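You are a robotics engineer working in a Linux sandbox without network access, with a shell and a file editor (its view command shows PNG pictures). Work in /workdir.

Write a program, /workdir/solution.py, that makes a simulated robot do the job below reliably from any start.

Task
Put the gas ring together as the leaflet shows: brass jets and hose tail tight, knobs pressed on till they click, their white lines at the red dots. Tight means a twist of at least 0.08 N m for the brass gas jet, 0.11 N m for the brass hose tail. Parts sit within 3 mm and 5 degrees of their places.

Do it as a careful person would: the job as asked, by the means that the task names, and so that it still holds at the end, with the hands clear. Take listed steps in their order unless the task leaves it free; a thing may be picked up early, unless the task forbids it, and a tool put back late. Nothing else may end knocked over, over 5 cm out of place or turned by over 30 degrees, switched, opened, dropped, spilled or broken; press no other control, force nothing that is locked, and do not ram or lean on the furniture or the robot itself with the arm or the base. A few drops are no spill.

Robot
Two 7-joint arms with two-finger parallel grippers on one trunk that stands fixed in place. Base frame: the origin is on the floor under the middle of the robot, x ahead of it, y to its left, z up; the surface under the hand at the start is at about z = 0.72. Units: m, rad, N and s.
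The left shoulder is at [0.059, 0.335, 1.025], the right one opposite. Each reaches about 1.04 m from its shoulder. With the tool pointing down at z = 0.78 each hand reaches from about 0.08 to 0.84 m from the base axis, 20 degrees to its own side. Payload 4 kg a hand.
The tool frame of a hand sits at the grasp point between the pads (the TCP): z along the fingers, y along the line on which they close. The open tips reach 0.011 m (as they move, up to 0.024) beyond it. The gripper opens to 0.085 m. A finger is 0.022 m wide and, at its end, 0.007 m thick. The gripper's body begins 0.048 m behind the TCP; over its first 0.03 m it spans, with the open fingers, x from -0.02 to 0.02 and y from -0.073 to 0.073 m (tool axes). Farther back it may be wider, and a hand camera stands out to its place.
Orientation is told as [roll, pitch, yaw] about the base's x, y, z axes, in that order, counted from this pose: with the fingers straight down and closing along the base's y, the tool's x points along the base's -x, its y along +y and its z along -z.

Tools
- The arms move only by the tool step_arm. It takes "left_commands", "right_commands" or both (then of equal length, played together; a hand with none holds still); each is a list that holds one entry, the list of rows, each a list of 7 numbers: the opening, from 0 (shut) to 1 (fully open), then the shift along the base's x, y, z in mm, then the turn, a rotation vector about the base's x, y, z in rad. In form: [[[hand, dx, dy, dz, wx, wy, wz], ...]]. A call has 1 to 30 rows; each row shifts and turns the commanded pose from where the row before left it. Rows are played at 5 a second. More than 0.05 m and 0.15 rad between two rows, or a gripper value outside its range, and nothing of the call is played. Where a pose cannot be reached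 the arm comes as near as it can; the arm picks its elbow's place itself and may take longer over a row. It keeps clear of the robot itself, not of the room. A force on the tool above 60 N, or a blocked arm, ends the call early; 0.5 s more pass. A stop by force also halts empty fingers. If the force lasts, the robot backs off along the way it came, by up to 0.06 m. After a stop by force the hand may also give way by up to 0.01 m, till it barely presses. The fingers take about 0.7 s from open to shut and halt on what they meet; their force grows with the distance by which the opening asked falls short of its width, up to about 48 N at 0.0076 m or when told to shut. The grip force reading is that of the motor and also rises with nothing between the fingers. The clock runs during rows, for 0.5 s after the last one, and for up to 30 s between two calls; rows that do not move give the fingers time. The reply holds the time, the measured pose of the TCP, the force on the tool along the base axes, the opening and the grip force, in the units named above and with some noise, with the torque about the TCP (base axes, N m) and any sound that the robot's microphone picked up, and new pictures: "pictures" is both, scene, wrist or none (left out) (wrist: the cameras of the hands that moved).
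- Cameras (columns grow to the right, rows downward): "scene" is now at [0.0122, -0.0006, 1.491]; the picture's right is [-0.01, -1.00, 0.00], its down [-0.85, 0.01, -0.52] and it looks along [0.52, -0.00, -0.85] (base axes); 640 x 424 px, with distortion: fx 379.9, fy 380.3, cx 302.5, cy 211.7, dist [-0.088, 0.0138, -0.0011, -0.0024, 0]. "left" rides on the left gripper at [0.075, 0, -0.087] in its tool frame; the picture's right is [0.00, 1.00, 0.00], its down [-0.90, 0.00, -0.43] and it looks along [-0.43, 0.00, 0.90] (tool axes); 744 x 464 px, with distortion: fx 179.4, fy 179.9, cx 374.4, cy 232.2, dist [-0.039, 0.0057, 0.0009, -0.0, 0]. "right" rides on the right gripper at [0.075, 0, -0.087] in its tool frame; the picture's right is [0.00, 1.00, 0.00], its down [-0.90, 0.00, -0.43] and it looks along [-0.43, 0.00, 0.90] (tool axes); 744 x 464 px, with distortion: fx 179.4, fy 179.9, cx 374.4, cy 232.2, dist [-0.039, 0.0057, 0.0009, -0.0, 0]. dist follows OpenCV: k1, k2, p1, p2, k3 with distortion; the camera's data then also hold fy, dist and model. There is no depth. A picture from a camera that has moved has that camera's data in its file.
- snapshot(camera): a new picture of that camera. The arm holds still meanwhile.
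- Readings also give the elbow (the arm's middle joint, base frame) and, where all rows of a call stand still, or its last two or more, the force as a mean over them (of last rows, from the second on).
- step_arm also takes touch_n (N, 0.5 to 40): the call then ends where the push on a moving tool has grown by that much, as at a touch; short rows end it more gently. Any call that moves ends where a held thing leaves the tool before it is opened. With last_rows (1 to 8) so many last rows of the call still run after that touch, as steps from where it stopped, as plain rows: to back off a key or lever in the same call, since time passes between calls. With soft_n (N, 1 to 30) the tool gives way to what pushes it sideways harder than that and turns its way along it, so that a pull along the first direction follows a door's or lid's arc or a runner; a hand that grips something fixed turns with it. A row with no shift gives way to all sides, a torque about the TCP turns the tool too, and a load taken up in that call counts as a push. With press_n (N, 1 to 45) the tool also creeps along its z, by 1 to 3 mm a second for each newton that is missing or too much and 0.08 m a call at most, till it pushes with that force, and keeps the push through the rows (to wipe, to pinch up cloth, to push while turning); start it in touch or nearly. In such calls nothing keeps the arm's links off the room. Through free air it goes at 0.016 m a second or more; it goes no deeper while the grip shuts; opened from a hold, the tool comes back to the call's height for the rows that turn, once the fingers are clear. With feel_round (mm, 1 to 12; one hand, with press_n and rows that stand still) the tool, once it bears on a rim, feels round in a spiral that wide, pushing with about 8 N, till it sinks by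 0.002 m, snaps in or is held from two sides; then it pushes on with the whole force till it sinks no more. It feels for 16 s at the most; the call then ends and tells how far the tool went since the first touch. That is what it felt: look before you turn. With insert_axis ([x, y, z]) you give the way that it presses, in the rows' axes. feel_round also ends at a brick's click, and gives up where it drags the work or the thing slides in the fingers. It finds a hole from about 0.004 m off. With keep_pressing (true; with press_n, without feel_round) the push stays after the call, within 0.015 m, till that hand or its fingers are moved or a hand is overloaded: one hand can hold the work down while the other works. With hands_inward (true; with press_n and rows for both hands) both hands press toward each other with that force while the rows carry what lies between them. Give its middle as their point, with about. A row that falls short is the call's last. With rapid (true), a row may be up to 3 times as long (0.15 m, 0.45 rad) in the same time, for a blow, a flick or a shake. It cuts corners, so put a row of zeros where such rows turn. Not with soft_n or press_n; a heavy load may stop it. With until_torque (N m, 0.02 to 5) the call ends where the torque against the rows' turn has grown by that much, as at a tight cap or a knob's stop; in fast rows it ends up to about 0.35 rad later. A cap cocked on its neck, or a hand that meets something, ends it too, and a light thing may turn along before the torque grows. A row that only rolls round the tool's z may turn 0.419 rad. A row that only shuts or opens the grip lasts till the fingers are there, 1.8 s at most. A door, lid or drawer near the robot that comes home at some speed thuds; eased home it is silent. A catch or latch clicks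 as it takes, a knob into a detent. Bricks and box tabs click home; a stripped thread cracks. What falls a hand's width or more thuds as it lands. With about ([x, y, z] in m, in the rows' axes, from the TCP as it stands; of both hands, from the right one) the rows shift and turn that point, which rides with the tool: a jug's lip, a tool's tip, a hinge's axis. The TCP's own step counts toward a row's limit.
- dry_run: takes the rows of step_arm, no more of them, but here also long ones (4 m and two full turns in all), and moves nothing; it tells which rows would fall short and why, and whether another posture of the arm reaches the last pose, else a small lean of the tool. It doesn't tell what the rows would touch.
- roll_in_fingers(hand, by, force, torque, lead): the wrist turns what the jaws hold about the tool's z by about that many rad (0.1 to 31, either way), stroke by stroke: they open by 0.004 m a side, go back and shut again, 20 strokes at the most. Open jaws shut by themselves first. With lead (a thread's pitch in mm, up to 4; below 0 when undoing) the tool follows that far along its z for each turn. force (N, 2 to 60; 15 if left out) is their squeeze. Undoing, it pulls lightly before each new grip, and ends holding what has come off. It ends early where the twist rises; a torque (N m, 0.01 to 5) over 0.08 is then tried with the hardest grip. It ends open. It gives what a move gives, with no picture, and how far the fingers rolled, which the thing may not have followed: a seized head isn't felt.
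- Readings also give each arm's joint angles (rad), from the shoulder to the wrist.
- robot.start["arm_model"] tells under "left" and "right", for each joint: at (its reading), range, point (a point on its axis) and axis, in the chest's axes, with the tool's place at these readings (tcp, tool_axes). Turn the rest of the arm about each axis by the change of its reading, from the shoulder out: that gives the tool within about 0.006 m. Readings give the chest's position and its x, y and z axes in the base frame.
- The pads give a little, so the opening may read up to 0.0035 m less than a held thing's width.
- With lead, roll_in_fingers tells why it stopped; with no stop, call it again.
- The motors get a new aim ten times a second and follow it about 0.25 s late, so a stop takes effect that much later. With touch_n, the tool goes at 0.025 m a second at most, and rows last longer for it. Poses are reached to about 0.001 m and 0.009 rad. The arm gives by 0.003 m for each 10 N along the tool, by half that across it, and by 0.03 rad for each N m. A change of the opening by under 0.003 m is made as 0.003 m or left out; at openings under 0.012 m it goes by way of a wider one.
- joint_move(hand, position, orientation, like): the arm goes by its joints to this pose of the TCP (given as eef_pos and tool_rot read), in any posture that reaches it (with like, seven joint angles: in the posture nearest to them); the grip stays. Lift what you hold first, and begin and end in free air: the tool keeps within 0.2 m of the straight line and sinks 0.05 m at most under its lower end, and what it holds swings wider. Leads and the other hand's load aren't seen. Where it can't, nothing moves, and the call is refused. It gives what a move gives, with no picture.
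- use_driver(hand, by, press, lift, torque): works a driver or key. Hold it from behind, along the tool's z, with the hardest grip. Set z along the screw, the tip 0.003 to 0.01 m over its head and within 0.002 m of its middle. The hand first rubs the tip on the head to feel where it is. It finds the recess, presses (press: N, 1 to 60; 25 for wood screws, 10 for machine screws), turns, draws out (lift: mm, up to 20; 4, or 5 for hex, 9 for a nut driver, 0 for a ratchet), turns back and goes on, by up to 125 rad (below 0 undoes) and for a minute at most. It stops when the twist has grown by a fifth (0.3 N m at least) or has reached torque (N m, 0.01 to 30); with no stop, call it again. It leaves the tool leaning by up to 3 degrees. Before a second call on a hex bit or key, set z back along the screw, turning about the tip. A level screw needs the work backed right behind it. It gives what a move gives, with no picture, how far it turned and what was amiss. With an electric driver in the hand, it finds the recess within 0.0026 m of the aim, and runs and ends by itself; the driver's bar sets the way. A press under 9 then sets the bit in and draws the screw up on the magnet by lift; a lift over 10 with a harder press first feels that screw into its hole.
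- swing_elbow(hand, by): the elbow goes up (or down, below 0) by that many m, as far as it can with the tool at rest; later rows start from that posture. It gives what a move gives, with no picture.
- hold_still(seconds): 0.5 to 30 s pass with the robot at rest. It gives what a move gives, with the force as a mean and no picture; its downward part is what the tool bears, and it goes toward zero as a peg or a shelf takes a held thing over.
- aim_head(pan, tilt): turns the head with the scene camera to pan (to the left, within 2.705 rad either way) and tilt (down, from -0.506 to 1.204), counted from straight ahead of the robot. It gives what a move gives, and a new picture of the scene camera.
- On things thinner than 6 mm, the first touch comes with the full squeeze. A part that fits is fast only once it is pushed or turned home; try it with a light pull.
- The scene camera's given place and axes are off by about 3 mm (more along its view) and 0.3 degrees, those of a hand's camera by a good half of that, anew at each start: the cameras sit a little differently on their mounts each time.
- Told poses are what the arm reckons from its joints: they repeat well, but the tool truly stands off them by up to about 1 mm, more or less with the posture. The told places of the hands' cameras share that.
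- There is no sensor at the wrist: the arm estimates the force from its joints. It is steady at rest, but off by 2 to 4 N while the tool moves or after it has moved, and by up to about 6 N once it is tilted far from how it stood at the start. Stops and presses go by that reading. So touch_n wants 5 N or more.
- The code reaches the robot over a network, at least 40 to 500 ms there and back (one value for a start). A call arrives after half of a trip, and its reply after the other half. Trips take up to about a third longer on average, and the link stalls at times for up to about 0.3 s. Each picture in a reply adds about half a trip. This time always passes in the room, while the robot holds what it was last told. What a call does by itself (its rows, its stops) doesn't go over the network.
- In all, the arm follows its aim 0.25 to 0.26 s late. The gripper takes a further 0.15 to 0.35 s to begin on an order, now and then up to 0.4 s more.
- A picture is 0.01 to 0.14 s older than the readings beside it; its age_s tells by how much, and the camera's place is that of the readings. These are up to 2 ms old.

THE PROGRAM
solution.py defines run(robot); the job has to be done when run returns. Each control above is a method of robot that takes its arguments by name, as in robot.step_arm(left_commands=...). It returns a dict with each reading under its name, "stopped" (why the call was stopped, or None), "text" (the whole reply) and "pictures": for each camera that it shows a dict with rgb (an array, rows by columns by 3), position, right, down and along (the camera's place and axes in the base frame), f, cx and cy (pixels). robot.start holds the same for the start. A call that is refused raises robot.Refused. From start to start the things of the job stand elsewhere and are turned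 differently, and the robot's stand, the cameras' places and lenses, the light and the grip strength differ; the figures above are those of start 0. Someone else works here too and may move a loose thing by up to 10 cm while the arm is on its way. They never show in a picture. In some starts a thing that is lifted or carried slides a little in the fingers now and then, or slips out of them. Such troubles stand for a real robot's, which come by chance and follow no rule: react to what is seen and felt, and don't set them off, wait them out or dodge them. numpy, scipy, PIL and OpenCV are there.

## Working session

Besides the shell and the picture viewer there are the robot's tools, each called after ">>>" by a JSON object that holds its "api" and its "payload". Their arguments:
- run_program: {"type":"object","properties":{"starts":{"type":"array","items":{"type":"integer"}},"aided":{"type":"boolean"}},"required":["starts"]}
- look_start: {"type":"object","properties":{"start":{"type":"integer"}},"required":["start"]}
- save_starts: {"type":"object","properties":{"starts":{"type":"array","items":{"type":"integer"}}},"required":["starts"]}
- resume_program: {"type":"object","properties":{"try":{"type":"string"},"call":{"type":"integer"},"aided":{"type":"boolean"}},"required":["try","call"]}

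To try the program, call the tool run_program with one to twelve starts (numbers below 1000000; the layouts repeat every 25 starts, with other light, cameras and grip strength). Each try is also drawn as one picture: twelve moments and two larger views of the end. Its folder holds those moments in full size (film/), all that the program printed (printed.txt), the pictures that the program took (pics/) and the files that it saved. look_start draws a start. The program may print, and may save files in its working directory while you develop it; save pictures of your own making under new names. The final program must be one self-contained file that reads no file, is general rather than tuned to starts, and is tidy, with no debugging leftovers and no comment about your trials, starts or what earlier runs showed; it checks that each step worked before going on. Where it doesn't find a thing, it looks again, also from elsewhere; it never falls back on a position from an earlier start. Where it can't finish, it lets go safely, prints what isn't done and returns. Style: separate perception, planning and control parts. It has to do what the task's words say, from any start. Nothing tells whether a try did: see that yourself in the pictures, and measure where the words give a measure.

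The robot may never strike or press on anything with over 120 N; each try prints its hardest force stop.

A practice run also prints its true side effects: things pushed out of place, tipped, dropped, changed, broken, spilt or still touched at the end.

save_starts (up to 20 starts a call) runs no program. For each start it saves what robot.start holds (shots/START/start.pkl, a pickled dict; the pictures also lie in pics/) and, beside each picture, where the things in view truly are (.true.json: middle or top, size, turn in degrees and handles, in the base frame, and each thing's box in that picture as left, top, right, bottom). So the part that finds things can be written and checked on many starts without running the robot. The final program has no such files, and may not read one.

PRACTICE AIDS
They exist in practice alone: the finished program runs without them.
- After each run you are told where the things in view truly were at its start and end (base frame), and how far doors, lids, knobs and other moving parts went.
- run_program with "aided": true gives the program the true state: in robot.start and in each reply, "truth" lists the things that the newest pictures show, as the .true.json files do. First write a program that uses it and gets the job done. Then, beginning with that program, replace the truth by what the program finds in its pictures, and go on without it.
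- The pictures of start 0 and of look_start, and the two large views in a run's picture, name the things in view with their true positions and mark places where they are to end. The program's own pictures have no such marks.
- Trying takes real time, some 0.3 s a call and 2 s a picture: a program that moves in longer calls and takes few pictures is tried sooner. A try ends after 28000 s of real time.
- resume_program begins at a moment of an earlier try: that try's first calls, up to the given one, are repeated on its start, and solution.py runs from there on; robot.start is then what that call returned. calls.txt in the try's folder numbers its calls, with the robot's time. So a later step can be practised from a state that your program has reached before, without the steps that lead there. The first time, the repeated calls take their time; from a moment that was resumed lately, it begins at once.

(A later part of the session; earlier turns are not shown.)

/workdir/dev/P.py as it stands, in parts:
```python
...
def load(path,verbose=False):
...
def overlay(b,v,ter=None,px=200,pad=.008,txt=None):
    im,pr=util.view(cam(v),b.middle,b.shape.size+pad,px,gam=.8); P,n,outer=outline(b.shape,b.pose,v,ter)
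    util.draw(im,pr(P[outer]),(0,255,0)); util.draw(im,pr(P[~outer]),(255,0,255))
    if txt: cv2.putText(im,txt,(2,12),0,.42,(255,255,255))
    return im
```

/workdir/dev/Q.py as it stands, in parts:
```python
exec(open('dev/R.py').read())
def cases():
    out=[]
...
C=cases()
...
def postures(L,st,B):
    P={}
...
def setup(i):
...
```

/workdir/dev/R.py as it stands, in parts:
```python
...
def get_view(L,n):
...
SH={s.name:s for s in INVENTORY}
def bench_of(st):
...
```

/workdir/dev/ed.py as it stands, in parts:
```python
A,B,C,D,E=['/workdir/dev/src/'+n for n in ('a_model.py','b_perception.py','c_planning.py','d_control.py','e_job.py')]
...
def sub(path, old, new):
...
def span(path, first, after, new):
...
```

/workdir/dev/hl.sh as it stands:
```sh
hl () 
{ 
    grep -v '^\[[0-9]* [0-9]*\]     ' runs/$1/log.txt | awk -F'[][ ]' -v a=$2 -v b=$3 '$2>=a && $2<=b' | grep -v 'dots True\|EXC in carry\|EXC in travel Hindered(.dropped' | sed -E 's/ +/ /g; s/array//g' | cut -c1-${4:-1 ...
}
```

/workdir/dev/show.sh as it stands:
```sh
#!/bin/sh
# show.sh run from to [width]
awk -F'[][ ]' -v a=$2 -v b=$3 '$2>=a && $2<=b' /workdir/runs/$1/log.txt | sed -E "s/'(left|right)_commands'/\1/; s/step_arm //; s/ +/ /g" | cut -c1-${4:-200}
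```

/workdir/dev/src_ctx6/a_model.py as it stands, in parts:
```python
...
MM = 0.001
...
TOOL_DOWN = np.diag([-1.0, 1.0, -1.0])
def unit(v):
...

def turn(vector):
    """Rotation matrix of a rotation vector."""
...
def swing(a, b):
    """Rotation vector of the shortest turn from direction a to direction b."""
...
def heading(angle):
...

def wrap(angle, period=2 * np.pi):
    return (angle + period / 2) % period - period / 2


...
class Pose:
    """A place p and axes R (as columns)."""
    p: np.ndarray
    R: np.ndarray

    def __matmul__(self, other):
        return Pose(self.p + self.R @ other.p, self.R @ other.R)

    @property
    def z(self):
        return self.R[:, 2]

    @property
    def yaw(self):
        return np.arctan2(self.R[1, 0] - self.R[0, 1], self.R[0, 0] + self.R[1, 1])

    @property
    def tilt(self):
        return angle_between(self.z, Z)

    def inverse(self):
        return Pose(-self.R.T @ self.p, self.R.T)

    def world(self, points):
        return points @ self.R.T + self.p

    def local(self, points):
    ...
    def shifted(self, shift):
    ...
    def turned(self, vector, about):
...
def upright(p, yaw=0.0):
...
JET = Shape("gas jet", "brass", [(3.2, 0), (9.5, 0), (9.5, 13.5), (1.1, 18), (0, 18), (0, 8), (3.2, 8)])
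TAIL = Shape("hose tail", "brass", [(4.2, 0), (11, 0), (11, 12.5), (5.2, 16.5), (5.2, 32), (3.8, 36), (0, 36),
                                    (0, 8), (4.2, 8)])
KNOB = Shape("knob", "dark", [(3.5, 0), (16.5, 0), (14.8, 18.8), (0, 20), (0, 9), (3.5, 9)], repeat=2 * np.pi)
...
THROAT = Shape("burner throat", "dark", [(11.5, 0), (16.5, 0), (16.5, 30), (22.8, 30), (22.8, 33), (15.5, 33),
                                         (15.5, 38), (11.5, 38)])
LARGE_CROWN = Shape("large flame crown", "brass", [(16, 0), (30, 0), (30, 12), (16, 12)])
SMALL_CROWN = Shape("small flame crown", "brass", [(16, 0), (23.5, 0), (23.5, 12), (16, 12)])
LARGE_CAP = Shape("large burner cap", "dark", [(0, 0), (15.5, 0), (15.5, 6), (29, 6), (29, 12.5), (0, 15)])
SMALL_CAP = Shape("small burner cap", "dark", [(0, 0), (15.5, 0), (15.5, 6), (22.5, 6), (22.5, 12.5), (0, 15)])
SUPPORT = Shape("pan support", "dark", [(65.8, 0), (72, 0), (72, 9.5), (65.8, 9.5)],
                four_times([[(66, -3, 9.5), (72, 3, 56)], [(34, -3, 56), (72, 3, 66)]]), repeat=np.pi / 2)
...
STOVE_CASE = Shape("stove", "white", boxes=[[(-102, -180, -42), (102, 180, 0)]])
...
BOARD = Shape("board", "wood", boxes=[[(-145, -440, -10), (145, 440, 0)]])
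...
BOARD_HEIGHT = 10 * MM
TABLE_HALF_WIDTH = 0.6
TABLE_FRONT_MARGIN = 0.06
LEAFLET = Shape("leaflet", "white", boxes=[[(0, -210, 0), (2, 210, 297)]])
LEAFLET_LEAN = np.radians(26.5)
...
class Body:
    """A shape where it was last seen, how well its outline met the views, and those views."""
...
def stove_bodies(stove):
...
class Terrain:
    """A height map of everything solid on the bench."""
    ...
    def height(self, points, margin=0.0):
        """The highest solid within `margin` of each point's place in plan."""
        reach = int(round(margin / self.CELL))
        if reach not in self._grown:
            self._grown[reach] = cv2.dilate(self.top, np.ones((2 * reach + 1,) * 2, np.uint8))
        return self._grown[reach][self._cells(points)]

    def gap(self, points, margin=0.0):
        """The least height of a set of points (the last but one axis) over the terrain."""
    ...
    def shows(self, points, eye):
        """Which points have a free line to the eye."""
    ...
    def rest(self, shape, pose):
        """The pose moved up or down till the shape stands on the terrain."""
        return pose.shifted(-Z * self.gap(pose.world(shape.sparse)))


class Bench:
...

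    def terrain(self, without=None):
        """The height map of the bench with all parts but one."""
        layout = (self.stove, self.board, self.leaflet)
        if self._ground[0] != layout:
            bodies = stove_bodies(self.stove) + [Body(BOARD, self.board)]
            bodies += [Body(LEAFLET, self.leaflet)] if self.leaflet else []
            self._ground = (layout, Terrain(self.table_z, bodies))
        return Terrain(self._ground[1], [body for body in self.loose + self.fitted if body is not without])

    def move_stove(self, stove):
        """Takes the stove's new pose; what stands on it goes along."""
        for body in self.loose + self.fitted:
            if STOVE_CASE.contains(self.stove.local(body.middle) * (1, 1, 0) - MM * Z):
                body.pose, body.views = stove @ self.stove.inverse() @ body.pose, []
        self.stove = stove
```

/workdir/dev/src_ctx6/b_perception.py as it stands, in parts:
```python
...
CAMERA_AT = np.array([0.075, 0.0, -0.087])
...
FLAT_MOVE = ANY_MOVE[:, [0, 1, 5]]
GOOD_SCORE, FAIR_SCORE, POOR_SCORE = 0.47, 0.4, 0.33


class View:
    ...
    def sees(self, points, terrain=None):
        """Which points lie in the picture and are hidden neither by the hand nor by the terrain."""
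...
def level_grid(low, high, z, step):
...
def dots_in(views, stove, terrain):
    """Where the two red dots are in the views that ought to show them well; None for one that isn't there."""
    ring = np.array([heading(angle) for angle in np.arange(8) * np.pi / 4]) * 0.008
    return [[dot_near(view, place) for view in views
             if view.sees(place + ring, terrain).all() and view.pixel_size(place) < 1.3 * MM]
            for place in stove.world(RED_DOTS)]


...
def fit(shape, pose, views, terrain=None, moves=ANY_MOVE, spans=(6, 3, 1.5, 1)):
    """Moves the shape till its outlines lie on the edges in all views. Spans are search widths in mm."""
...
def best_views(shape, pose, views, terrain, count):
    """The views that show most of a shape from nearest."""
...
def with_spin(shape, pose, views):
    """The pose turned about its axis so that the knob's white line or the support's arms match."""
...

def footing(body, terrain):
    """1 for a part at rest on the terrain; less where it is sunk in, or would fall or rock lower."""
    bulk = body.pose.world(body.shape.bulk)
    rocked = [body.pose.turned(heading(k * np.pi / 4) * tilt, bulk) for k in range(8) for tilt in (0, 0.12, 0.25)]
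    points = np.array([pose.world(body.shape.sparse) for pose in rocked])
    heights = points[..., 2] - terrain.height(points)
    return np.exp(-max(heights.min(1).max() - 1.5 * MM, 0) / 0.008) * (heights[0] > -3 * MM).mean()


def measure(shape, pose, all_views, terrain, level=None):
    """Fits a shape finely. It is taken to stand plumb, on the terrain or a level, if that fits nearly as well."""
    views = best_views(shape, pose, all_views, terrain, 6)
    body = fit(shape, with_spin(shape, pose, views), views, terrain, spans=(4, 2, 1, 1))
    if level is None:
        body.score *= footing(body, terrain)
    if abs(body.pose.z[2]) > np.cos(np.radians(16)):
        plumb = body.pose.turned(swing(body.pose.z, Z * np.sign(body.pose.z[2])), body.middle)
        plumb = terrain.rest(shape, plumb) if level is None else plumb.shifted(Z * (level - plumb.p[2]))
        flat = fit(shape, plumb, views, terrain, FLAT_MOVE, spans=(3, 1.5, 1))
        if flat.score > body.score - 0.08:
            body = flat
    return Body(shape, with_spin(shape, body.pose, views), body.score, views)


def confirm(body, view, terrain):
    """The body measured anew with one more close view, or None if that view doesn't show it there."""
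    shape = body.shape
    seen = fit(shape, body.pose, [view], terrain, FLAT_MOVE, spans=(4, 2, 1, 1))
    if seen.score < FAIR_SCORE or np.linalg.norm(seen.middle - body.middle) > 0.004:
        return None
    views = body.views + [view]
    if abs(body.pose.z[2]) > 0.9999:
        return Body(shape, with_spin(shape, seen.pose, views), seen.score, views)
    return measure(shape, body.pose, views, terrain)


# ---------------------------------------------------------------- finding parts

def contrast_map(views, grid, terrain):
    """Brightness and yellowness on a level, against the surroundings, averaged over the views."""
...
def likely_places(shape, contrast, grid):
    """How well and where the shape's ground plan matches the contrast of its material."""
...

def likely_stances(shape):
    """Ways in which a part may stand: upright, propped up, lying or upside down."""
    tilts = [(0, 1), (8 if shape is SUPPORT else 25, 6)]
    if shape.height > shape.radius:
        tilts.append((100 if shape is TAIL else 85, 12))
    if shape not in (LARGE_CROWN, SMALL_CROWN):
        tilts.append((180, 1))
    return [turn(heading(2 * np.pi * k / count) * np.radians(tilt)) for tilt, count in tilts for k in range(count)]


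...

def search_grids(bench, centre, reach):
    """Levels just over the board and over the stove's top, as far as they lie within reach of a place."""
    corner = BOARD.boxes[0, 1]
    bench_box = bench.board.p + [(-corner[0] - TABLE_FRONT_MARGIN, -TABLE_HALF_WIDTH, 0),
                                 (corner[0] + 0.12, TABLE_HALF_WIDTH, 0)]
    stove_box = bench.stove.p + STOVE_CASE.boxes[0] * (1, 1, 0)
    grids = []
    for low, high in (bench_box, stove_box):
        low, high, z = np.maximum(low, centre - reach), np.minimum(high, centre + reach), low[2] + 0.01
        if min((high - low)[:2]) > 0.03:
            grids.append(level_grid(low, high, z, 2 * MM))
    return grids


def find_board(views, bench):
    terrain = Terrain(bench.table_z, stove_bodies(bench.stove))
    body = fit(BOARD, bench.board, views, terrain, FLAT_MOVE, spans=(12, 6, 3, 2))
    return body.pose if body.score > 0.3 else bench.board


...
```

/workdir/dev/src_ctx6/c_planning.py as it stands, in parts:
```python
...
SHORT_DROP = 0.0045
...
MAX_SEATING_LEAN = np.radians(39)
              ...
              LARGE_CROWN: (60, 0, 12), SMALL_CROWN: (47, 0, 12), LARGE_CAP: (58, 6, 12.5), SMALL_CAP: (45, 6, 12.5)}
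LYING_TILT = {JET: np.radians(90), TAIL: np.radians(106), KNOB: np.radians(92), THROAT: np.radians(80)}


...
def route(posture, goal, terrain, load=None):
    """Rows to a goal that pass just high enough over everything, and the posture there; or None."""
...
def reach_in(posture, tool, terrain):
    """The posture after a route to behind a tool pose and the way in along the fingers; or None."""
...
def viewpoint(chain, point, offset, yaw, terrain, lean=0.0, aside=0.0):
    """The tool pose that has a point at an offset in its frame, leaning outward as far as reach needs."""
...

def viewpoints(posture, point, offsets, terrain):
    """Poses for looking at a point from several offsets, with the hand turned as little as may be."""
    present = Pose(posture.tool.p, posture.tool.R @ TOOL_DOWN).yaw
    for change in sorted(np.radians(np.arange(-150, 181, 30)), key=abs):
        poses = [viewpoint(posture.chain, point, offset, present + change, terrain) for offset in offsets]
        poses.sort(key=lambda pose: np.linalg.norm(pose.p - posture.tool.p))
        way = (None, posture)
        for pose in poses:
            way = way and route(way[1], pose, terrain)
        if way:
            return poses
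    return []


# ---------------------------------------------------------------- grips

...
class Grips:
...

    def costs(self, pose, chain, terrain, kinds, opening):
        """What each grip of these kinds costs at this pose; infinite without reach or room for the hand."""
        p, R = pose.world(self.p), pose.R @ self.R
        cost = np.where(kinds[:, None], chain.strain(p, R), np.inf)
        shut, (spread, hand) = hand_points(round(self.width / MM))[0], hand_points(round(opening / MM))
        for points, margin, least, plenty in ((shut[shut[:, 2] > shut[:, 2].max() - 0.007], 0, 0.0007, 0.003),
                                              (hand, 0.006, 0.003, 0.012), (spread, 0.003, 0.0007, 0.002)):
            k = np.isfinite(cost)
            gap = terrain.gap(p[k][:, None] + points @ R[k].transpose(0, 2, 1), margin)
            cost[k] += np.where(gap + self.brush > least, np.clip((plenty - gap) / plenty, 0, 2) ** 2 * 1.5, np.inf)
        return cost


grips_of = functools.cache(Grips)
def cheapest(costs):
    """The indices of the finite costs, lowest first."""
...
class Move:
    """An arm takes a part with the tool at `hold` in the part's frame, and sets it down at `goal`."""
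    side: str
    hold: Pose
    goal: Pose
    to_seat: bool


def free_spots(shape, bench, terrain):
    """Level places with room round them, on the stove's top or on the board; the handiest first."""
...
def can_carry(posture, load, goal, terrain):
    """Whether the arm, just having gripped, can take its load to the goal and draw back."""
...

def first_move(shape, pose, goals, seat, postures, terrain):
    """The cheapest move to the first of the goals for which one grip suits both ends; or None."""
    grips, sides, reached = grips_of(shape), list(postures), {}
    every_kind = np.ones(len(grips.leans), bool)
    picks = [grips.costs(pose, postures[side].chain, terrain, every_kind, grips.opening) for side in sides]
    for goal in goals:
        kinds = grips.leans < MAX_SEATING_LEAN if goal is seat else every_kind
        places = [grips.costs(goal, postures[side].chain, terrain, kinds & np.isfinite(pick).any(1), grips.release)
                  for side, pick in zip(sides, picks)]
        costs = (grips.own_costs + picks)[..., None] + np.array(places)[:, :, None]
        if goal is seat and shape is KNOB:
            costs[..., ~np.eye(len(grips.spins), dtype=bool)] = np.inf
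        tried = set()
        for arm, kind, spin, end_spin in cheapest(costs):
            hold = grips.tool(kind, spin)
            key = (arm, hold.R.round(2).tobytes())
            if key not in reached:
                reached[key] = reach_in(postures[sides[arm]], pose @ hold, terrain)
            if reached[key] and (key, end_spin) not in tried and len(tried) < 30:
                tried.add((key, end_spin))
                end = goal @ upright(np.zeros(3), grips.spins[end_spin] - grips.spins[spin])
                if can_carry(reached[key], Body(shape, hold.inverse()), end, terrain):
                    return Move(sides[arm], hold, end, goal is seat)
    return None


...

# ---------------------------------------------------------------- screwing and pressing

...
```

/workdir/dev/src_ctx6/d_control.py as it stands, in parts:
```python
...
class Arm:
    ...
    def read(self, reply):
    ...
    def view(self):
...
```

View /workdir/dev/v/a.png

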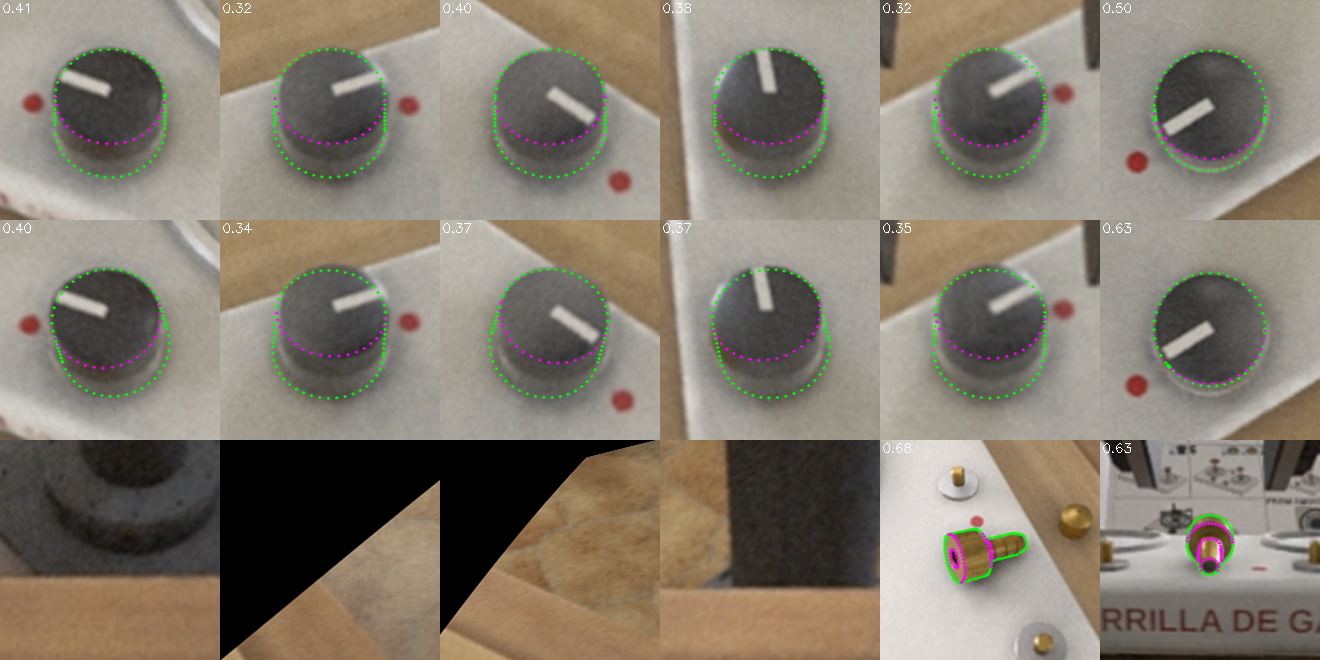

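```bash
cd /workdir && source dev/hl.sh; hl 016_start108 500 545 170 | grep -v "find_parts\|measure_stove" | head -30; echo; dev/show.sh 016_start108 517 530 170 | grep "{" | cut -c1-170; echo 111; hl 016_start111 470 640 140 | grep "=====\|sits_on\|STOVE\|DROP\|LANDED\|GAVE\|deliver True" | cut -c1-120; python3 - <<'EOF'
import json,glob
m=[]
for f in glob.glob('/workdir/shots/*/pics/*scene.true.json'):
    d=json.load(open(f)); d=d if isinstance(d,list) else d.get('things',d)
    for t in d:
        if 'centre' in t and 'size' in t: m.append((round(t['centre'][0],3),t['name']))
print(sorted(m)[:8])
EOF
```

```text
[506 1177] burner throat [722.5 166.7 798. ] tilt 4 yaw -0 score 0.52 TRUE err [ 0.5 -0.3 -0. ] tilt 
[506 1177] LANDED burner throat [722. 167. 798.] tilt 4 moved [ 5.1 27.1 -44.9] FOUND
[512 1192] inspect True [239, 240] burner throat [722.3 166.8 797.7] tilt 4 yaw 0 score 0.55 TRUE err [ 0.3 -0.2 -0.3] tilt 4 yaw -120.0 z [0.777, 0.818]
[512 1192] plan burner throat ('left', 8, 10, 'seat')
[513 1195] confirm view 241 burner throat [722.4 167. 797.7] tilt 5 yaw 0 score 0.54 TRUE err [ 0.4 -0. -0.3] tilt 4 yaw -120.0 z [0.777, 0.818] moved [ 0.1 0.2 -0. ]
[523 1221] STOP stopped in row 2 (left hand): it sank and bears again, or is held from two sides; the commanded pose is now th
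[523 1221] deliver True off [-3.7 1.1 4.7] o 0.0459
[525 1223] sits_on left burner throat True [0. 0. 0.]
[527 1228] inspect True [242, 243] burner throat [716.6 141.7 797.6] tilt 10 yaw 45 score 0.57 TRUE err [-0.4 -0.3 0.6] tilt 9 yaw -75.0 z [0.774, 0.821]
[527 1228] plan burner throat ('left', 5, 10, 'seat')
[528 1232] confirm view 244 burner throat [716.7 141.5 798.1] tilt 11 yaw 45 score 0.53 TRUE err [-0.3 -0.5 1.1] tilt 9 yaw -75.0 z [0.774, 0.821] moved [ 0.1 -0.2 0.5]
[538 1269] deliver False off [-0.6 1.2 3.2] o 0.0444
[539 1271] EXC in draw_out Hindered('the part is caught')
[539 1271] deliver False off [-3. 6. 18.8] o 0.0444

[517 1203] {left: 8, 'touch_n': 10} [720.6 166.3 850.9] [-0.07, 0.114, 2.087] F [-1.6, -0.1, -1.8] T [0.1, -0.1, -0.11] o 0.0456 40.5 q [0.155, 0.972, -0.173, 0.951, 0.12
[518 1205] {left: 8} [714.4 141.2 867.6] [0.002, 0.177, 2.878] F [-2.4, 0.3, 0.3] T [-0.03, -0.19, 0.05] o 0.0456 40.2 q [0.286, 0.911, 0.016, 1.019, -0.014, 1.037, -0.00
[519 1207] {left: 2, 'touch_n': 8} [714.6 140.1 850.8] [0.002, 0.177, 2.878] F [-1.7, -0.3, -1.5] T [0.16, -0.29, 0.18] o 0.0456 40.6 q [0.288, 0.93, 0.016, 1.035, -0.014
[520 1211] {left: 20, 'touch_n': 5} [715.1 140.3 824.7] [0.002, 0.177, 2.878] F [-0.9, 0.7, 0.6] T [-0.13, -0.07, 0.05] o 0.0456 40.8 q [0.286, 0.958, 0.014, 1.063, -0.01
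[521 1212] {left: 7, 'touch_n': 5} [715.2 140.2 824.7] [0.0, 0.177, 2.883] F [-0.6, 1.5, 0.9] T [-0.22, 0.05, 0.01] o 0.0456 40.5 q [0.288, 0.96, 0.017, 1.061, -0.014, 0.
[522 1214] {left: 7, 'touch_n': 5} [715.2 140.2 824.8] [0.0, 0.177, 2.883] F [-0.1, 0.6, -0.7] T [-0.06, 0.02, 0.02] o 0.0456 40.9 q [0.29, 0.96, 0.017, 1.061, -0.012, 0.
[523 1221] {left: 2, 'press_n': 8, 'feel_round': 3, 'insert_axis': [0, 0, -1]} [710.4 141.6 825.3] [0.0, 0.192, 2.882] F [-1.5, -0.1, 0.0] T [-0.02, -0.22, 0.0] o 0.0459 
[524 1222] {left: 1} [710.4 141.6 825.2] [0.0, 0.192, 2.882] F [-1.9, -0.2, -0.6] T [0.0, -0.22, -0.01] o 0.0549 0.1 q [0.29, 0.937, 0.016, 1.114, -0.01, 0.901, -0.016] 
[525 1223] {left: 2} [698.7 144.7 883.8] [0.0, 0.192, 2.882] F [-1.9, -0.1, -0.5] T [0.1, -0.23, -0.02] o 0.0549 0.1 q [0.29, 0.843, 0.014, 1.11, -0.007, 0.997, -0.017] 
[526 1225] {left: 6, 'pictures': 'wrist'} [692.1 219.6 845.1] [-0.004, 0.004, 2.883] F [-1.6, 0.4, 0.3] T [-0.04, -0.17, 0.1] o 0.0549 0.0 q [0.176, 0.965, 0.012, 0.96, -
[527 1228] {left: 8, 'pictures': 'wrist'} [655.8 83. 845.4] [0.003, -0.005, 2.882] F [-0.8, 0.1, 1.8] T [0.06, -0.04, 0.03] o 0.0549 0.1 q [0.394, 0.981, 0.012, 0.927, -0
[528 1232] {left: 13, 'pictures': 'wrist'} [711.3 145.4 882.2] [0.079, 0.025, -2.091] F [0.0, 0.6, -0.4] T [-0.01, -0.09, 0.0] o 0.0588 0.1 q [0.379, 0.969, 0.284, 0.852,
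[529 1234] {left: 5, 'touch_n': 9} [714.4 144.6 833. ] [0.091, 0.002, -2.082] F [-0.6, 0.1, 0.0] T [0.02, 0.0, 0.06] o 0.0588 0.0 q [0.365, 1.016, 0.264, 0.913, -0.271, 1
[530 1236] {left: 3, 'touch_n': 8} [715.2 144.7 823.1] [0.099, 0.007, -2.082] F [-0.9, 0.6, -0.6] T [0.08, -0.04, 0.14] o 0.0588 0.0 q [0.368, 1.021, 0.264, 0.934, -0.271
111
[484 1154] deliver True off [ 0.4 0.5 -0. ] o 0.0456
[486 1157] sits_on right burner throat True [0. 0. 0.]
[488 1161] sits_on right burner throat True [ 0.7 -0.5 0. ]
[488 1161] ===== left large flame crown
[498 1189] deliver True off [ 0.9 0.6 -0.7] o 0.058
[500 1191] sits_on left large flame crown True [0. 0. 0.]
[503 1200] sits_on left large flame crown True [-0.1 0.3 0. ]
[503 1200] ===== right small flame crown
[512 1220] deliver True off [ 0.6 -0.2 0.1] o 0.0467
[514 1222] sits_on right small flame crown True [0. 0. 0.]
[516 1227] sits_on right small flame crown True [0.1 0. 0. ]
[516 1227] ===== left large burner cap
[525 1246] deliver True off [ 0.6 -0.8 0.1] o 0.058
[527 1249] sits_on left large burner cap True [0. 0. 0.]
[529 1253] sits_on left large burner cap True [-0.2 0.3 0. ]
[529 1253] ===== right small burner cap
[537 1272] deliver True off [ 0.7 -0.6 0.2] o 0.0445
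[539 1274] sits_on right small burner cap True [0. 0. 0.]
[543 1283] sits_on right small burner cap True [0.6 0.2 0. ]
[543 1283] ===== left pan support
[549 1299] DROP pan support row 5 at [734.5 317.3 851.1]
[556 1313] LANDED pan support [723. 359. 763.] tilt 0 moved [ -11.5 41.8 -121.1] FOUND
[567 1340] deliver True off [ 0.3 0.2 -0. ] o 0.0061
[569 1343] sits_on left pan support True [0. 0. 0.]
[571 1347] sits_on left pan support True [ 0.7 -0.4 0. ]
[571 1347] ===== right pan support
[577 1360] DROP pan support row 2 at [ 721.1 -243.4 850.4]
[584 1374] LANDED pan support [ 718. -284. 763.] tilt 0 moved [ -3.4 -40.7 -120.4] FOUND
[591 1390] DROP pan support row 7 at [717.8 -86.7 850.1]
[598 1404] LANDED pan support [ 734. -150. 801.] tilt 39 moved [ 16.2 -63.3 -82.1] MISSED
[610 1434] LANDED pan support [ 760. -146. 791.] tilt 26 moved [ 29. 2.5 -63.5] MISSED
[626 1472] deliver True off [-0.4 -0.8 0.4] o 0.0061
[628 1474] sits_on right pan support True [0. 0. 0.]
[630 1478] sits_on right pan support True [-0.1 -0.5 0. ]
[(0.478, 'brass hose tail'), (0.481, 'brass gas jet'), (0.487, 'brass hose tail'), (0.488, 'brass gas jet'), (0.489, 'brass gas jet'), (0.489, 'brass gas jet'), (0.499, 'gas ring knob'), (0.5, 'gas ring knob')]
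```

```bash
cd /workdir && python3 - <<'EOF'
import pickle
L=pickle.load(open('runs/016_start111/log.pkl','rb'))
prev={}
for e in L['views']:
    if e['call']<510: continue
    for t in e['truth']:
        if 'size' in t and ('small' in t['name'] or 'stove' in t['name'] or 'ring' == t['name'][-4:] and t['centre'][1]<0):
            s=(t['centre'],t['tilt'],t['foot_top_z'])
            if prev.get(t['name'])!=s: print(e['call'],t['name'],s); prev[t['name']]=s
EOF
```

```text
515 burner drip ring ([0.718, -0.054, 0.779], 0, [0.772, 0.787])
515 small flame crown ([0.717, -0.054, 0.815], 0, [0.809, 0.821])
515 small burner cap ([0.59, -0.201, 0.737], 0, [0.73, 0.745])
540 small burner cap ([0.718, -0.055, 0.822], 0, [0.815, 0.83])
595 small flame crown ([0.717, -0.052, 0.815], 0, [0.809, 0.821])
595 small burner cap ([0.717, -0.051, 0.822], 0, [0.815, 0.83])
```

```bash
cd /workdir && python3 - <<'EOF'
exec(open('/workdir/dev/ed.py').read())
span(B,'def likely_stances(shape):','def search_grids(bench, centre, reach):','''def likely_stances(shape, uneven):
    """Ways in which a part may stand: upright, propped up, lying, upside down or, on uneven ground, leaning."""
    tall = shape.height > shape.radius
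    tilts = [(0, 1), (8 if shape is SUPPORT else 20, 6)]
    tilts += [(100 if shape is TAIL else 85, 12)] if tall else []
    tilts += [(180, 1)] if shape not in (LARGE_CROWN, SMALL_CROWN) else []
    if uneven:
        tilts += [(tilt, 10) for tilt in ((50, 140) if tall else (22, 37) if shape is SUPPORT else (35, 55))]
    return [turn(heading(2 * np.pi * k / count) * np.radians(tilt)) for tilt, count in tilts for k in range(count)]


def recognise(shape, place, views, terrain):
    """The best pose of a shape with its bulk near `place`, from all stances."""
    near = best_views(shape, terrain.rest(shape, upright(place)), views, terrain, 3)
    uneven = np.ptp(terrain.height(place + COMPASS[:, None] * shape.size * np.linspace(0.2, 1.2, 9)[:, None])) > 0.004
    trials, distinct = [], []
    for spans in [(8, 4), (4, 2)] if uneven or shape.height > shape.radius else [(7, 3)]:
        for R in likely_stances(shape, uneven):
            poses = [terrain.rest(shape, Pose(place + shift - R @ shape.bulk, R)) for shift in (0 * X, *COMPASS * 0.004)]
            pose = min(poses, key=lambda pose: pose.p[2] + 0.5 * np.linalg.norm((pose.p - poses[0].p)[:2]))
            trials.append(fit(shape, with_spin(shape, pose, near), near, terrain, spans=spans))
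        trials.sort(key=lambda body: -body.score)
        place = trials[0].pose.world(shape.bulk)
    for body in trials:
        if all(np.linalg.norm(body.pose.z - other.z) > 0.3 or np.linalg.norm(body.pose.p - other.p) > 0.006
               for other in distinct):
            distinct.append(body.pose)
    return max((measure(shape, pose, views, terrain) for pose in distinct[:6]), key=lambda body: body.score)


def find_parts(shapes, views, bench, grids, tries):
    """Those of the listed shapes that the views show on the grids, beside the known parts; the large ones first."""
    terrain, found = bench.terrain(), []
    maps = [(contrast_map(views, grid, terrain), grid) for grid in grids]

    def taken(shape, place):
        return any(np.linalg.norm((body.middle - place)[:2]) < (1.3 if body.shape is shape else 0.7) * min(body.shape.radius, 0.035)
                   for body in bench.loose + [body for body in bench.fitted if body.shape is shape] + found)

    for shape in sorted(set(shapes), key=lambda shape: -shape.size):
        missing = shapes.count(shape)
        places = sorted((spot for layer in maps for spot in likely_places(shape, *layer)), key=lambda spot: -spot[0])
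        places = [place for _, place in places if not taken(shape, place)][:missing + tries]
        for body in sorted((recognise(shape, place, views, terrain) for place in places), key=lambda body: -body.score):
            if missing and body.score > POOR_SCORE and bench.bears(body.middle) and not taken(shape, body.middle):
                found.append(body)
                missing -= 1
        terrain = Terrain(terrain, [body for body in found if body.shape is shape])
    return found


''')
span(B,'def search_grids(bench, centre, reach):','def find_board(views, bench):','''def search_grids(bench, centre, reach):
    """Levels just over the board and over the stove's top, as far as they lie within reach of a place."""
    grids = []
    for low, high in (bench.extent, bench.stove.p + STOVE_CASE.boxes[0] * (1, 1, 0)):
        low, high, z = np.maximum(low - 0.02, centre - reach), np.minimum(high + 0.02, centre + reach), low[2] + 0.01
        if min((high - low)[:2]) > 0.03:
            grids.append(level_grid(low, high, z, 2 * MM))
    return grids


''')
sub(A,'''TABLE_HALF_WIDTH = 0.6
TABLE_FRONT_MARGIN = 0.06
''','''TABLE_HALF_WIDTH = 0.6
TABLE_DEPTHS = (-0.185, 0.27)
''')
sub(A,'''    def terrain(self, without=None):
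        """The height map of the bench with all parts but one."""''','''    @property
    def extent(self):
        """Two opposite corners of the stretch of table on which parts may lie."""
        return self.board.p + [(TABLE_DEPTHS[0], -TABLE_HALF_WIDTH, 0), (TABLE_DEPTHS[1], TABLE_HALF_WIDTH, 0)]

    def bears(self, point):
        low, high = self.extent
        return ((low < point) & (point < high))[:2].all()

    def terrain(self, without=None):
        """The height map of the bench with all parts but one."""''')
sub(A,'''def wrap(angle, period=2 * np.pi):''','''COMPASS = np.array([heading(k * np.pi / 4) for k in range(8)])


def wrap(angle, period=2 * np.pi):''')
sub(B,'''    ring = np.array([heading(angle) for angle in np.arange(8) * np.pi / 4]) * 0.008
''','')
sub(B,'view.sees(place + ring, terrain)','view.sees(place + 0.008 * COMPASS, terrain)')
sub(B,'[body.pose.turned(heading(k * np.pi / 4) * tilt, bulk) for k in range(8) for tilt in (0, 0.12, 0.25)]','[body.pose.turned(way * tilt, bulk) for way in COMPASS for tilt in (0, 0.12, 0.25)]')
EOF
cat dev/ed.py; cat > dev/t26.py <<'EOF'
exec(open('dev/Q.py').read())
idx=[int(a) for a in sys.argv[2:]] or [i for i in range(138) if i not in (8,17,21,22,23,28,38,39,40,41,42,64,65,70,71,72,73,111,112,113,114,132,133,134,135)]
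part=int(sys.argv[1]); bad=0; T=0
for i in idx[part%2::2] if part<2 else idx:
    s,L,st=C[i]; d=st['drop']; t=d['truth']; sh=SH[d['shape']]; B=bench_of(st); c=np.array(t['centre'])
    V=[get_view(L,n) for n in d['views']]; last=Pose(*d['last']).world(sh.middle); t0=time.time()
    f=find_parts([sh],V,B,search_grids(B,last,0.13+sh.size),7); T+=time.time()-t0
    b=f[0] if f else None
    ok=b and np.linalg.norm(b.middle-c)<.006 and abs(np.degrees(b.pose.tilt)-t['tilt'])<12
    if not ok or b.score<.47: bad+=not ok; print(i,sh.name,(B.stove.local(c)*1000).round(),'tilt',t['tilt'],'ok' if ok else 'BAD',b and f"{b.score:.2f} e{np.linalg.norm(b.middle-c)*1000:.0f} t{np.degrees(b.pose.tilt):.0f}",flush=True)
print('bad',bad,'time',T)
EOF
export OMP_NUM_THREADS=1 OPENBLAS_NUM_THREADS=1; (python3 dev/t26.py 0 > /tmp/o0 2>&1 & python3 dev/t26.py 1 > /tmp/o1 2>&1; wait); cat /tmp/o0 /tmp/o1 | sort -n
```

```text
A,B,C,D,E=['/workdir/dev/src/'+n for n in ('a_model.py','b_perception.py','c_planning.py','d_control.py','e_job.py')]
H='/workdir/dev/hooks.py'
def sub(path, old, new):
    s=open(path).read(); assert s.count(old)==1,(path,old[:60],s.count(old)); open(path,'w').write(s.replace(old,new))
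def span(path, first, after, new):
    s=open(path).read(); assert s.count(first)==1,(path,first,s.count(first)); a=s.index(first); b=s.index(after,a+1) if after else len(s); open(path,'w').write(s[:a]+new+s[b:])
bad 3 time 304.76095271110535
bad 8 time 302.14043521881104
12 burner throat [ 25. -99.  22.] tilt 0 ok 0.35 e6 t11
16 small burner cap [-72.  -1.   6.] tilt 0 ok 0.47 e1 t0
29 knob [-75. -48.  14.] tilt 0 ok 0.44 e1 t2
31 knob [-75. -49.  14.] tilt 0 ok 0.45 e1 t1
37 large burner cap [-47. 143.   7.] tilt 0 ok 0.44 e1 t0
44 pan support [27. 79. 37.] tilt 4 BAD 0.43 e18 t6
45 pan support [34. 94. 37.] tilt 3 ok 0.47 e2 t3
52 knob [-138.  128.  -32.] tilt 0 BAD None
60 drip ring [ 25. -98.   7.] tilt 0 BAD 0.48 e237 t51
63 burner throat [24. 99. 25.] tilt 9 BAD None
76 pan support [25. 98. 38.] tilt 4 BAD None
78 pan support [  51. -220.   17.] tilt 24 BAD 0.39 e31 t27
84 gas jet [ -2. -88.   9.] tilt 180 BAD 0.72 e4 t0
103 small burner cap [ 26. -98.  50.] tilt 0 BAD None
110 knob [-112.   73.  -26.] tilt 90 ok 0.46 e0 t91
123 burner throat [ 253. -320.  -31.] tilt 80 BAD None
128 pan support [  67. -189.   19.] tilt 26 BAD 0.44 e12 t26
130 gas jet [-112.   64.  -33.] tilt 0 BAD 0.56 e240 t115
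```

```bash
cd /workdir && cat > dev/t27.py <<'EOF'
exec(open('dev/Q.py').read())
rows=[]
for i in [int(a) for a in sys.argv[1:]]:
    s,L,st=C[i]; d=st['drop']; t=d['truth']; sh=SH[d['shape']]; B=bench_of(st); c=np.array(t['centre'])
    V=[get_view(L,n) for n in d['views']]; last=Pose(*d['last']).world(sh.middle); ter=B.terrain()
    b=find_parts([sh],V,B,search_grids(B,last,0.13+sh.size),7)[0]; print(i,b.middle*1000,b.score,len(b.views))
    W=[get_view(L,n) for n in d['close']][:2]
    rows.append(np.hstack([overlay(b,v,ter,220,.02,f'{i} {b.score:.2f} {fit(sh,b.pose,[v],ter,spans=(1,)).score:.2f}') for v in V+W]))
cv2.imwrite('dev/v/a.png',np.vstack(rows))
EOF
python3 dev/t27.py 130 60 84
```

```text
130 [802.01 302.51 733.19] 0.5576772486178582 2
60 [858.4  133.82 754.05] 0.4770242917305428 1
84 [691.27 -45.   785.39] 0.7214181629459712 4Traceback (most recent call last):
  File "/workdir/dev/t27.py", line 9, in <module>
    cv2.imwrite('dev/v/a.png',np.vstack(rows))
                              ~~~~~~~~~^^^^^^
    return _nx.concatenate(arrs, 0, dtype=dtype, casting=casting)
           ~~~~~~~~~~~~~~~^^^^^^^^^^^^^^^^^^^^^^^^^^^^^^^^^^^^^^^
ValueError: all the input array dimensions except for the concatenation axis must match exactly, but along dimension 1, the array at index 0 has size 880 and the array at index 1 has size 1320
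```

```bash
cd /workdir && python3 - <<'EOF'
exec(open('/workdir/dev/ed.py').read())
# ---- model
sub(A,'''        """The highest solid within `margin` of each point's place in plan."""
        reach = int(round(margin / self.CELL))
        if reach not in self._grown:
            self._grown[reach] = cv2.dilate(self.top, np.ones((2 * reach + 1,) * 2, np.uint8))
''','''        """The highest solid within `margin` of each point's place in plan; with a margin below 0 the lowest."""
        reach = int(round(margin / self.CELL))
        if reach not in self._grown:
            grow = cv2.dilate if reach > 0 else cv2.erode
            self._grown[reach] = grow(self.top, np.ones((2 * abs(reach) + 1,) * 2, np.uint8))
''')
sub(A,'''        """The pose moved up or down till the shape stands on the terrain."""
        return pose.shifted(-Z * self.gap(pose.world(shape.sparse)))''','''        """The pose moved up or down till the shape stands on the terrain; it slips past what it only grazes."""
        return pose.shifted(-Z * self.gap(pose.world(shape.sparse), -self.CELL))''')
span(A,'''    def terrain(self, without=None):''','''    def move_stove''','''    def ground(self):
        """The height map of the bench without the parts."""
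        layout = (self.stove, self.board, self.leaflet)
        if self._ground[0] != layout:
            bodies = stove_bodies(self.stove) + [Body(BOARD, self.board)]
            bodies += [Body(LEAFLET, self.leaflet)] if self.leaflet else []
            self._ground = (layout, Terrain(self.table_z, bodies))
        return self._ground[1]

    def terrain(self, without=None):
        """The height map of the bench with all parts but one."""
        return Terrain(self.ground(), [body for body in self.loose + self.fitted if body is not without])

''')
# ---- perception
span(B,'def footing(body, terrain):','# ---------------------------------------------------------------- finding parts','''def footing(body, terrain):
    """1 for a part at rest on the terrain; less where it is sunk in, or would fall or rock lower."""
    bulk = body.pose.world(body.shape.bulk)
    rocked = [body.pose.turned(way * tilt, bulk) for way in COMPASS for tilt in (0, 0.12, 0.25)]
    points = np.array([pose.world(body.shape.sparse) for pose in rocked])
    afloat = max(terrain.gap(points).max() - 1.5 * MM, 0)
    return np.exp(-afloat / 0.008) * (points[0, :, 2] - terrain.height(points[0], -terrain.CELL) > -3 * MM).mean()


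def measure(shape, pose, all_views, terrain, seated=False):
    """Fits a shape finely. It is taken to stand plumb, on the terrain or in its seat, if that fits nearly as well."""
    views = best_views(shape, pose, all_views, terrain, 6)
    body = fit(shape, with_spin(shape, pose, views), views, terrain, spans=(4, 2, 1, 1))
    plumb = body.pose.turned(swing(body.pose.z, Z * np.sign(body.pose.z[2])), body.middle)
    if seated:
        plumb = upright(pose.p, plumb.yaw)
    else:
        body.score *= footing(body, terrain)
        plumb = terrain.rest(shape, plumb)
    if seated or abs(body.pose.z[2]) > np.cos(np.radians(16)):
        flat = fit(shape, plumb, views, terrain, FLAT_MOVE, spans=(3, 1.5, 1))
        if flat.score > body.score - (SEATED_BONUS if seated else PLUMB_BONUS):
            body = flat
    return Body(shape, with_spin(shape, body.pose, views), body.score, views)


def confirm(body, view, terrain):
    """The body measured anew with one more close view, or None if that view doesn't show it there."""
    shape = body.shape
    seen = fit(shape, body.pose, [view], terrain, FLAT_MOVE, spans=(4, 2, 1, 1))
    if seen.score < POOR_SCORE or np.linalg.norm(np.cross(seen.middle - body.middle, unit(body.middle - view.pose.p))) > 0.004:
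        return None
    views = body.views + [view]
    if abs(body.pose.z[2]) > 0.9999:
        return Body(shape, with_spin(shape, seen.pose, views), seen.score, views)
    return measure(shape, body.pose, views, terrain)


''')
sub(B,'GOOD_SCORE, FAIR_SCORE, POOR_SCORE = 0.47, 0.4, 0.33\n','GOOD_SCORE, FAIR_SCORE, POOR_SCORE = 0.47, 0.4, 0.33\nPLUMB_BONUS, SEATED_BONUS = 0.08, 0.12\n')
# ---- planning
span(C,'def viewpoints(posture, point, offsets, terrain):','# ---------------------------------------------------------------- grips','''def viewpoints(posture, point, offsets, terrain, screen):
    """Poses for looking at a point from several offsets: past the screen, with the hand turned as little as may be."""
    present = Pose(posture.tool.p, posture.tool.R @ TOOL_DOWN).yaw
    choices = [[viewpoint(posture.chain, point, offset, present + change, terrain) for offset in offsets]
               for change in sorted(np.radians(np.arange(-150, 181, 30)), key=abs)]
    for poses in sorted(choices, key=lambda poses: -sum(screen.shows(point, pose.world(CAMERA_AT)) for pose in poses)):
        poses.sort(key=lambda pose: np.linalg.norm(pose.p - posture.tool.p))
        way = (None, posture)
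        for pose in poses:
            way = way and route(way[1], pose, terrain)
        if way:
            return poses
    return []


''')
sub(C,'''    def costs(self, pose, chain, terrain, kinds, opening):
        """What each grip of these kinds costs at this pose; infinite without reach or room for the hand."""''','''    def costs(self, pose, chain, terrain, kinds, opening, room=1.0):
        """What each grip of these kinds costs at this pose; infinite without reach or without that share of
        the usual room round the hand."""''')
sub(C,'''@ R[k].transpose(0, 2, 1), margin)
            cost[k] += np.where(gap + self.brush > least,''','''@ R[k].transpose(0, 2, 1), margin * room)
            cost[k] += np.where(gap + self.brush > least * room,''')
span(C,'def first_move(shape, pose, goals, seat, postures, terrain):','# ---------------------------------------------------------------- screwing and pressing','''def pick_costs(shape, pose, postures, terrain, room=1.0, failed=()):
    """For each arm, what it costs to take a part with each grip; more for grips like those that have failed."""
    grips = grips_of(shape)
    p, R = pose.world(grips.p), pose.R @ grips.R
    likeness = sum((np.linalg.norm(p - tool.p, axis=-1) < 0.03) * (R[..., 1] @ tool.R[:, 1]) ** 8 * (R[..., 2] @ tool.z) ** 8
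                   for tool in failed)
    return np.array([grips.costs(pose, posture.chain, terrain, np.ones(len(p), bool), grips.opening, room)
                     for posture in postures.values()]) + grips.own_costs + 4 * likeness


def first_move(shape, pose, picks, goals, seat, postures, terrain):
    """The cheapest move to the first of the goals for which one grip suits both ends; or None."""
    grips, sides, reached = grips_of(shape), list(postures), {}
    for goal in goals if np.isfinite(picks).any() else []:
        kinds = grips.leans < (MAX_SEATING_LEAN if goal is seat else np.inf)
        places = [grips.costs(goal, postures[side].chain, terrain, kinds & np.isfinite(pick).any(1), grips.release)
                  for side, pick in zip(sides, picks)]
        costs = picks[..., None] + np.array(places)[:, :, None]
        if goal is seat and shape is KNOB:
            costs[..., ~np.eye(len(grips.spins), dtype=bool)] = np.inf
        tried = set()
        for arm, kind, spin, end_spin in cheapest(costs):
            hold = grips.tool(kind, spin)
            key = (arm, hold.R.round(2).tobytes())
            if key not in reached:
                reached[key] = reach_in(postures[sides[arm]], pose @ hold, terrain)
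            if reached[key] and (key, end_spin) not in tried and len(tried) < 30:
                tried.add((key, end_spin))
                end = goal @ upright(np.zeros(3), grips.spins[end_spin] - grips.spins[spin])
                if can_carry(reached[key], Body(shape, hold.inverse()), end, terrain):
                    return Move(sides[arm], hold, end, goal is seat, pose @ hold)
    return None


def plan_move(body, seat, postures, bench, failures=()):
    """The next move of a part, or None: to its seat if one grip suits both ends; else to a free spot, upright
    or so that it rights itself; else lying to a free spot, turned so that it can be stood up from there.
    A crooked part that has once failed to go into its seat is first stood on a free spot."""
    shape, terrain = body.shape, bench.terrain(without=body)
    spots = free_spots(shape, bench, terrain)
    if body.pose.tilt < 0.3:
        spots = [spot for spot in spots if np.linalg.norm(spot - body.pose.p) > 0.03]

    def tilted(tilts, ways):
        turns = [turn(np.cross(Z, way) * np.radians(tilts[shape])) for way in ways if shape in tilts]
        return [terrain.rest(shape, Pose(spot - R @ shape.middle, R)) for spot in spots for R in turns]

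    standing = [upright(spot + Z * drop) for drop in (0, SHORT_DROP) for spot in spots]
    standing += tilted(RIGHTING_TILT, COMPASS) if body.pose.tilt > 1 else []
    straighten = body.pose.tilt > 0.01 and any(move.to_seat for move in failures)
    goals = standing + [seat] if straighten else [seat] + standing

    @functools.cache
    def can_stand_up(pose):
        return first_move(shape, pose, pick_costs(shape, pose, postures, terrain), goals, seat, postures, terrain)

    lying = tilted(LYING_TILT, [heading(way) for way in np.radians([180, 140, 220, 100, 260])])
    for room in (1.0, 0.5, 0.0):
        picks = pick_costs(shape, body.pose, postures, terrain, room, [move.pick for move in failures])
        move = first_move(shape, body.pose, picks, itertools.chain(goals, filter(can_stand_up, lying)), seat, postures, terrain)
        if move:
            return move
    return None


''')
sub(C,'''    """An arm takes a part with the tool at `hold` in the part's frame, and sets it down at `goal`."""
    side: str
    hold: Pose
    goal: Pose
    to_seat: bool
''','''    """An arm takes a part with the tool at `pick`, which is `hold` in the part's frame, and sets it down at `goal`."""
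    side: str
    hold: Pose
    goal: Pose
    to_seat: bool
    pick: Pose
''')
sub(C,'''LYING_TILT = {JET: np.radians(90), TAIL: np.radians(106), KNOB: np.radians(92), THROAT: np.radians(80)}
''','''# The tilt in degrees at which a part lies on its side, and one from which it falls upright when it is let go.
LYING_TILT = {JET: 90, TAIL: 106, KNOB: 92, THROAT: 80}
RIGHTING_TILT = {JET: 20, TAIL: 18, KNOB: 25, THROAT: 16, LARGE_CAP: 70, SMALL_CAP: 68}
''')
EOF
cat > dev/t23.py <<'EOF'
exec(open('dev/Q.py').read())
for i in [int(a) for a in sys.argv[1:]]:
    L,st,B,b,seat,t,V,W=setup(i); P=postures(L,st,B); t0=time.time()
    m=plan_move(b,seat.pose(B.stove,seat.proud),P,B); t1=time.time()-t0
    ter=B.terrain(without=b); tl=lambda p:round(np.degrees(np.arccos(-p.z[2])))
    print(i,b.shape.name,(B.stove.local(b.middle)*1000).round(),'tilt',round(np.degrees(b.pose.tilt)),t['tilt'],'score %.2f'%b.score,'picks',[int(np.isfinite(pick_costs(b.shape,b.pose,P,ter,r)).sum()) for r in (1,.5,0)],m and (m.side,m.to_seat,tl(m.pick),tl(m.goal@m.hold),round(np.degrees(m.goal.tilt)),(m.goal.p*1000).round()),'%.0fs'%t1,flush=True)
EOF
python3 dev/t23.py 20 69 70 110 111 112 130 131 133 79 80 51 55 56 82 9 124 58 119 127 63
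```

```text
20 hose tail [128.  13. -45.] tilt 103 106 score 0.53 picks [0, 0, 0] None 0s
69 small burner cap [-38.  36.   7.] tilt 180 180 score 0.51 picks [12, 56, 84] None 1s
70 small burner cap [-39.  36.   7.] tilt 180 180 score 0.57 picks [12, 54, 74] None 1s
110 knob [-111.   73.  -26.] tilt 96 90 score 0.47 picks [10, 44, 120] ('right', False, 36, 61, 0, array([621.,  43., 772.])) 6s
111 knob [-111.   73.  -26.] tilt 96 90 score 0.47 picks [8, 50, 102] ('right', False, 51, 45, 0, array([621.,  43., 772.])) 0s
112 knob [-111.   73.  -26.] tilt 95 90 score 0.50 picks [16, 62, 128] ('right', False, 42, 53, 0, array([621.,  43., 772.])) 0s
130 gas jet [-112.   64.  -31.] tilt 71 0 score 0.52 picks [0, 14, 41] ('right', False, 19, 53, 0, array([621., 143., 772.])) 0s
131 gas jet [-111.   65.  -33.] tilt 0 0 score 0.61 picks [0, 2, 22] ('left', True, 10, 10, 0, array([717., 240., 789.])) 3s
133 gas jet [-111.   65.  -33.] tilt 0 0 score 0.62 picks [2, 12, 38] ('left', True, 10, 10, 0, array([717., 240., 789.])) 3s
79 hose tail [-72.   0.   9.] tilt 105 106 score 0.66 picks [668, 712, 770] ('right', False, 30, 59, 18, array([615.,  43., 776.])) 0s
80 hose tail [-72.  -3.   9.] tilt 106 106 score 0.71 picks [534, 644, 772] ('left', False, 2, 0, 106, array([638.,  43., 786.])) 1s
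51 gas jet [ 15. -71.   9.] tilt 91 90 score 0.72 picks [135, 166, 187] ('right', False, 17, 0, 90, array([630.,  42., 782.])) 1s
55 knob [-154.  -95.  -32.] tilt 180 180 score 0.58 picks [4359, 4930, 5671] ('right', False, 45, 44, 92, array([702.,  33., 789.])) 2s
56 knob [-52. -16.  10.] tilt 180 180 score 0.60 picks [1001, 1398, 1810] ('right', False, 45, 44, 92, array([702.,  33., 789.])) 1s
82 gas jet [-18.  83.  13.] tilt 36 143 score 0.73 picks [398, 478, 583] ('left', True, 8, 28, 0, array([717., 140., 789.])) 0s
9 burner throat [ 56. 296. -22.] tilt 80 80 score 0.63 picks [160, 249, 349] ('left', False, 34, 61, 0, array([749., 203., 731.])) 0s
124 burner throat [-129.  -55.  -21.] tilt 80 80 score 0.57 picks [1543, 1814, 2065] ('left', True, 44, 38, 0, array([717., -54., 776.])) 0s
58 drip ring [-11. 196.  -7.] tilt 50 50 score 0.50 picks [16, 16, 16] ('left', True, 12, 38, 0, array([717., 140., 772.])) 0s
119 drip ring [ -49. -210.   -6.] tilt 25 26 score 0.55 picks [28, 28, 31] ('right', True, 13, 38, 0, array([717., -54., 772.])) 0s
127 pan support [  42. -192.   29.] tilt 39 39 score 0.41 picks [36, 36, 36] ('right', True, 24, 19, 0, array([717., -54., 772.])) 0s
63 burner throat [24. 99. 26.] tilt 10 9 score 0.62 picks [5674, 5760, 5816] ('left', True, 5, 10, 0, array([717., 140., 776.])) 0s
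```

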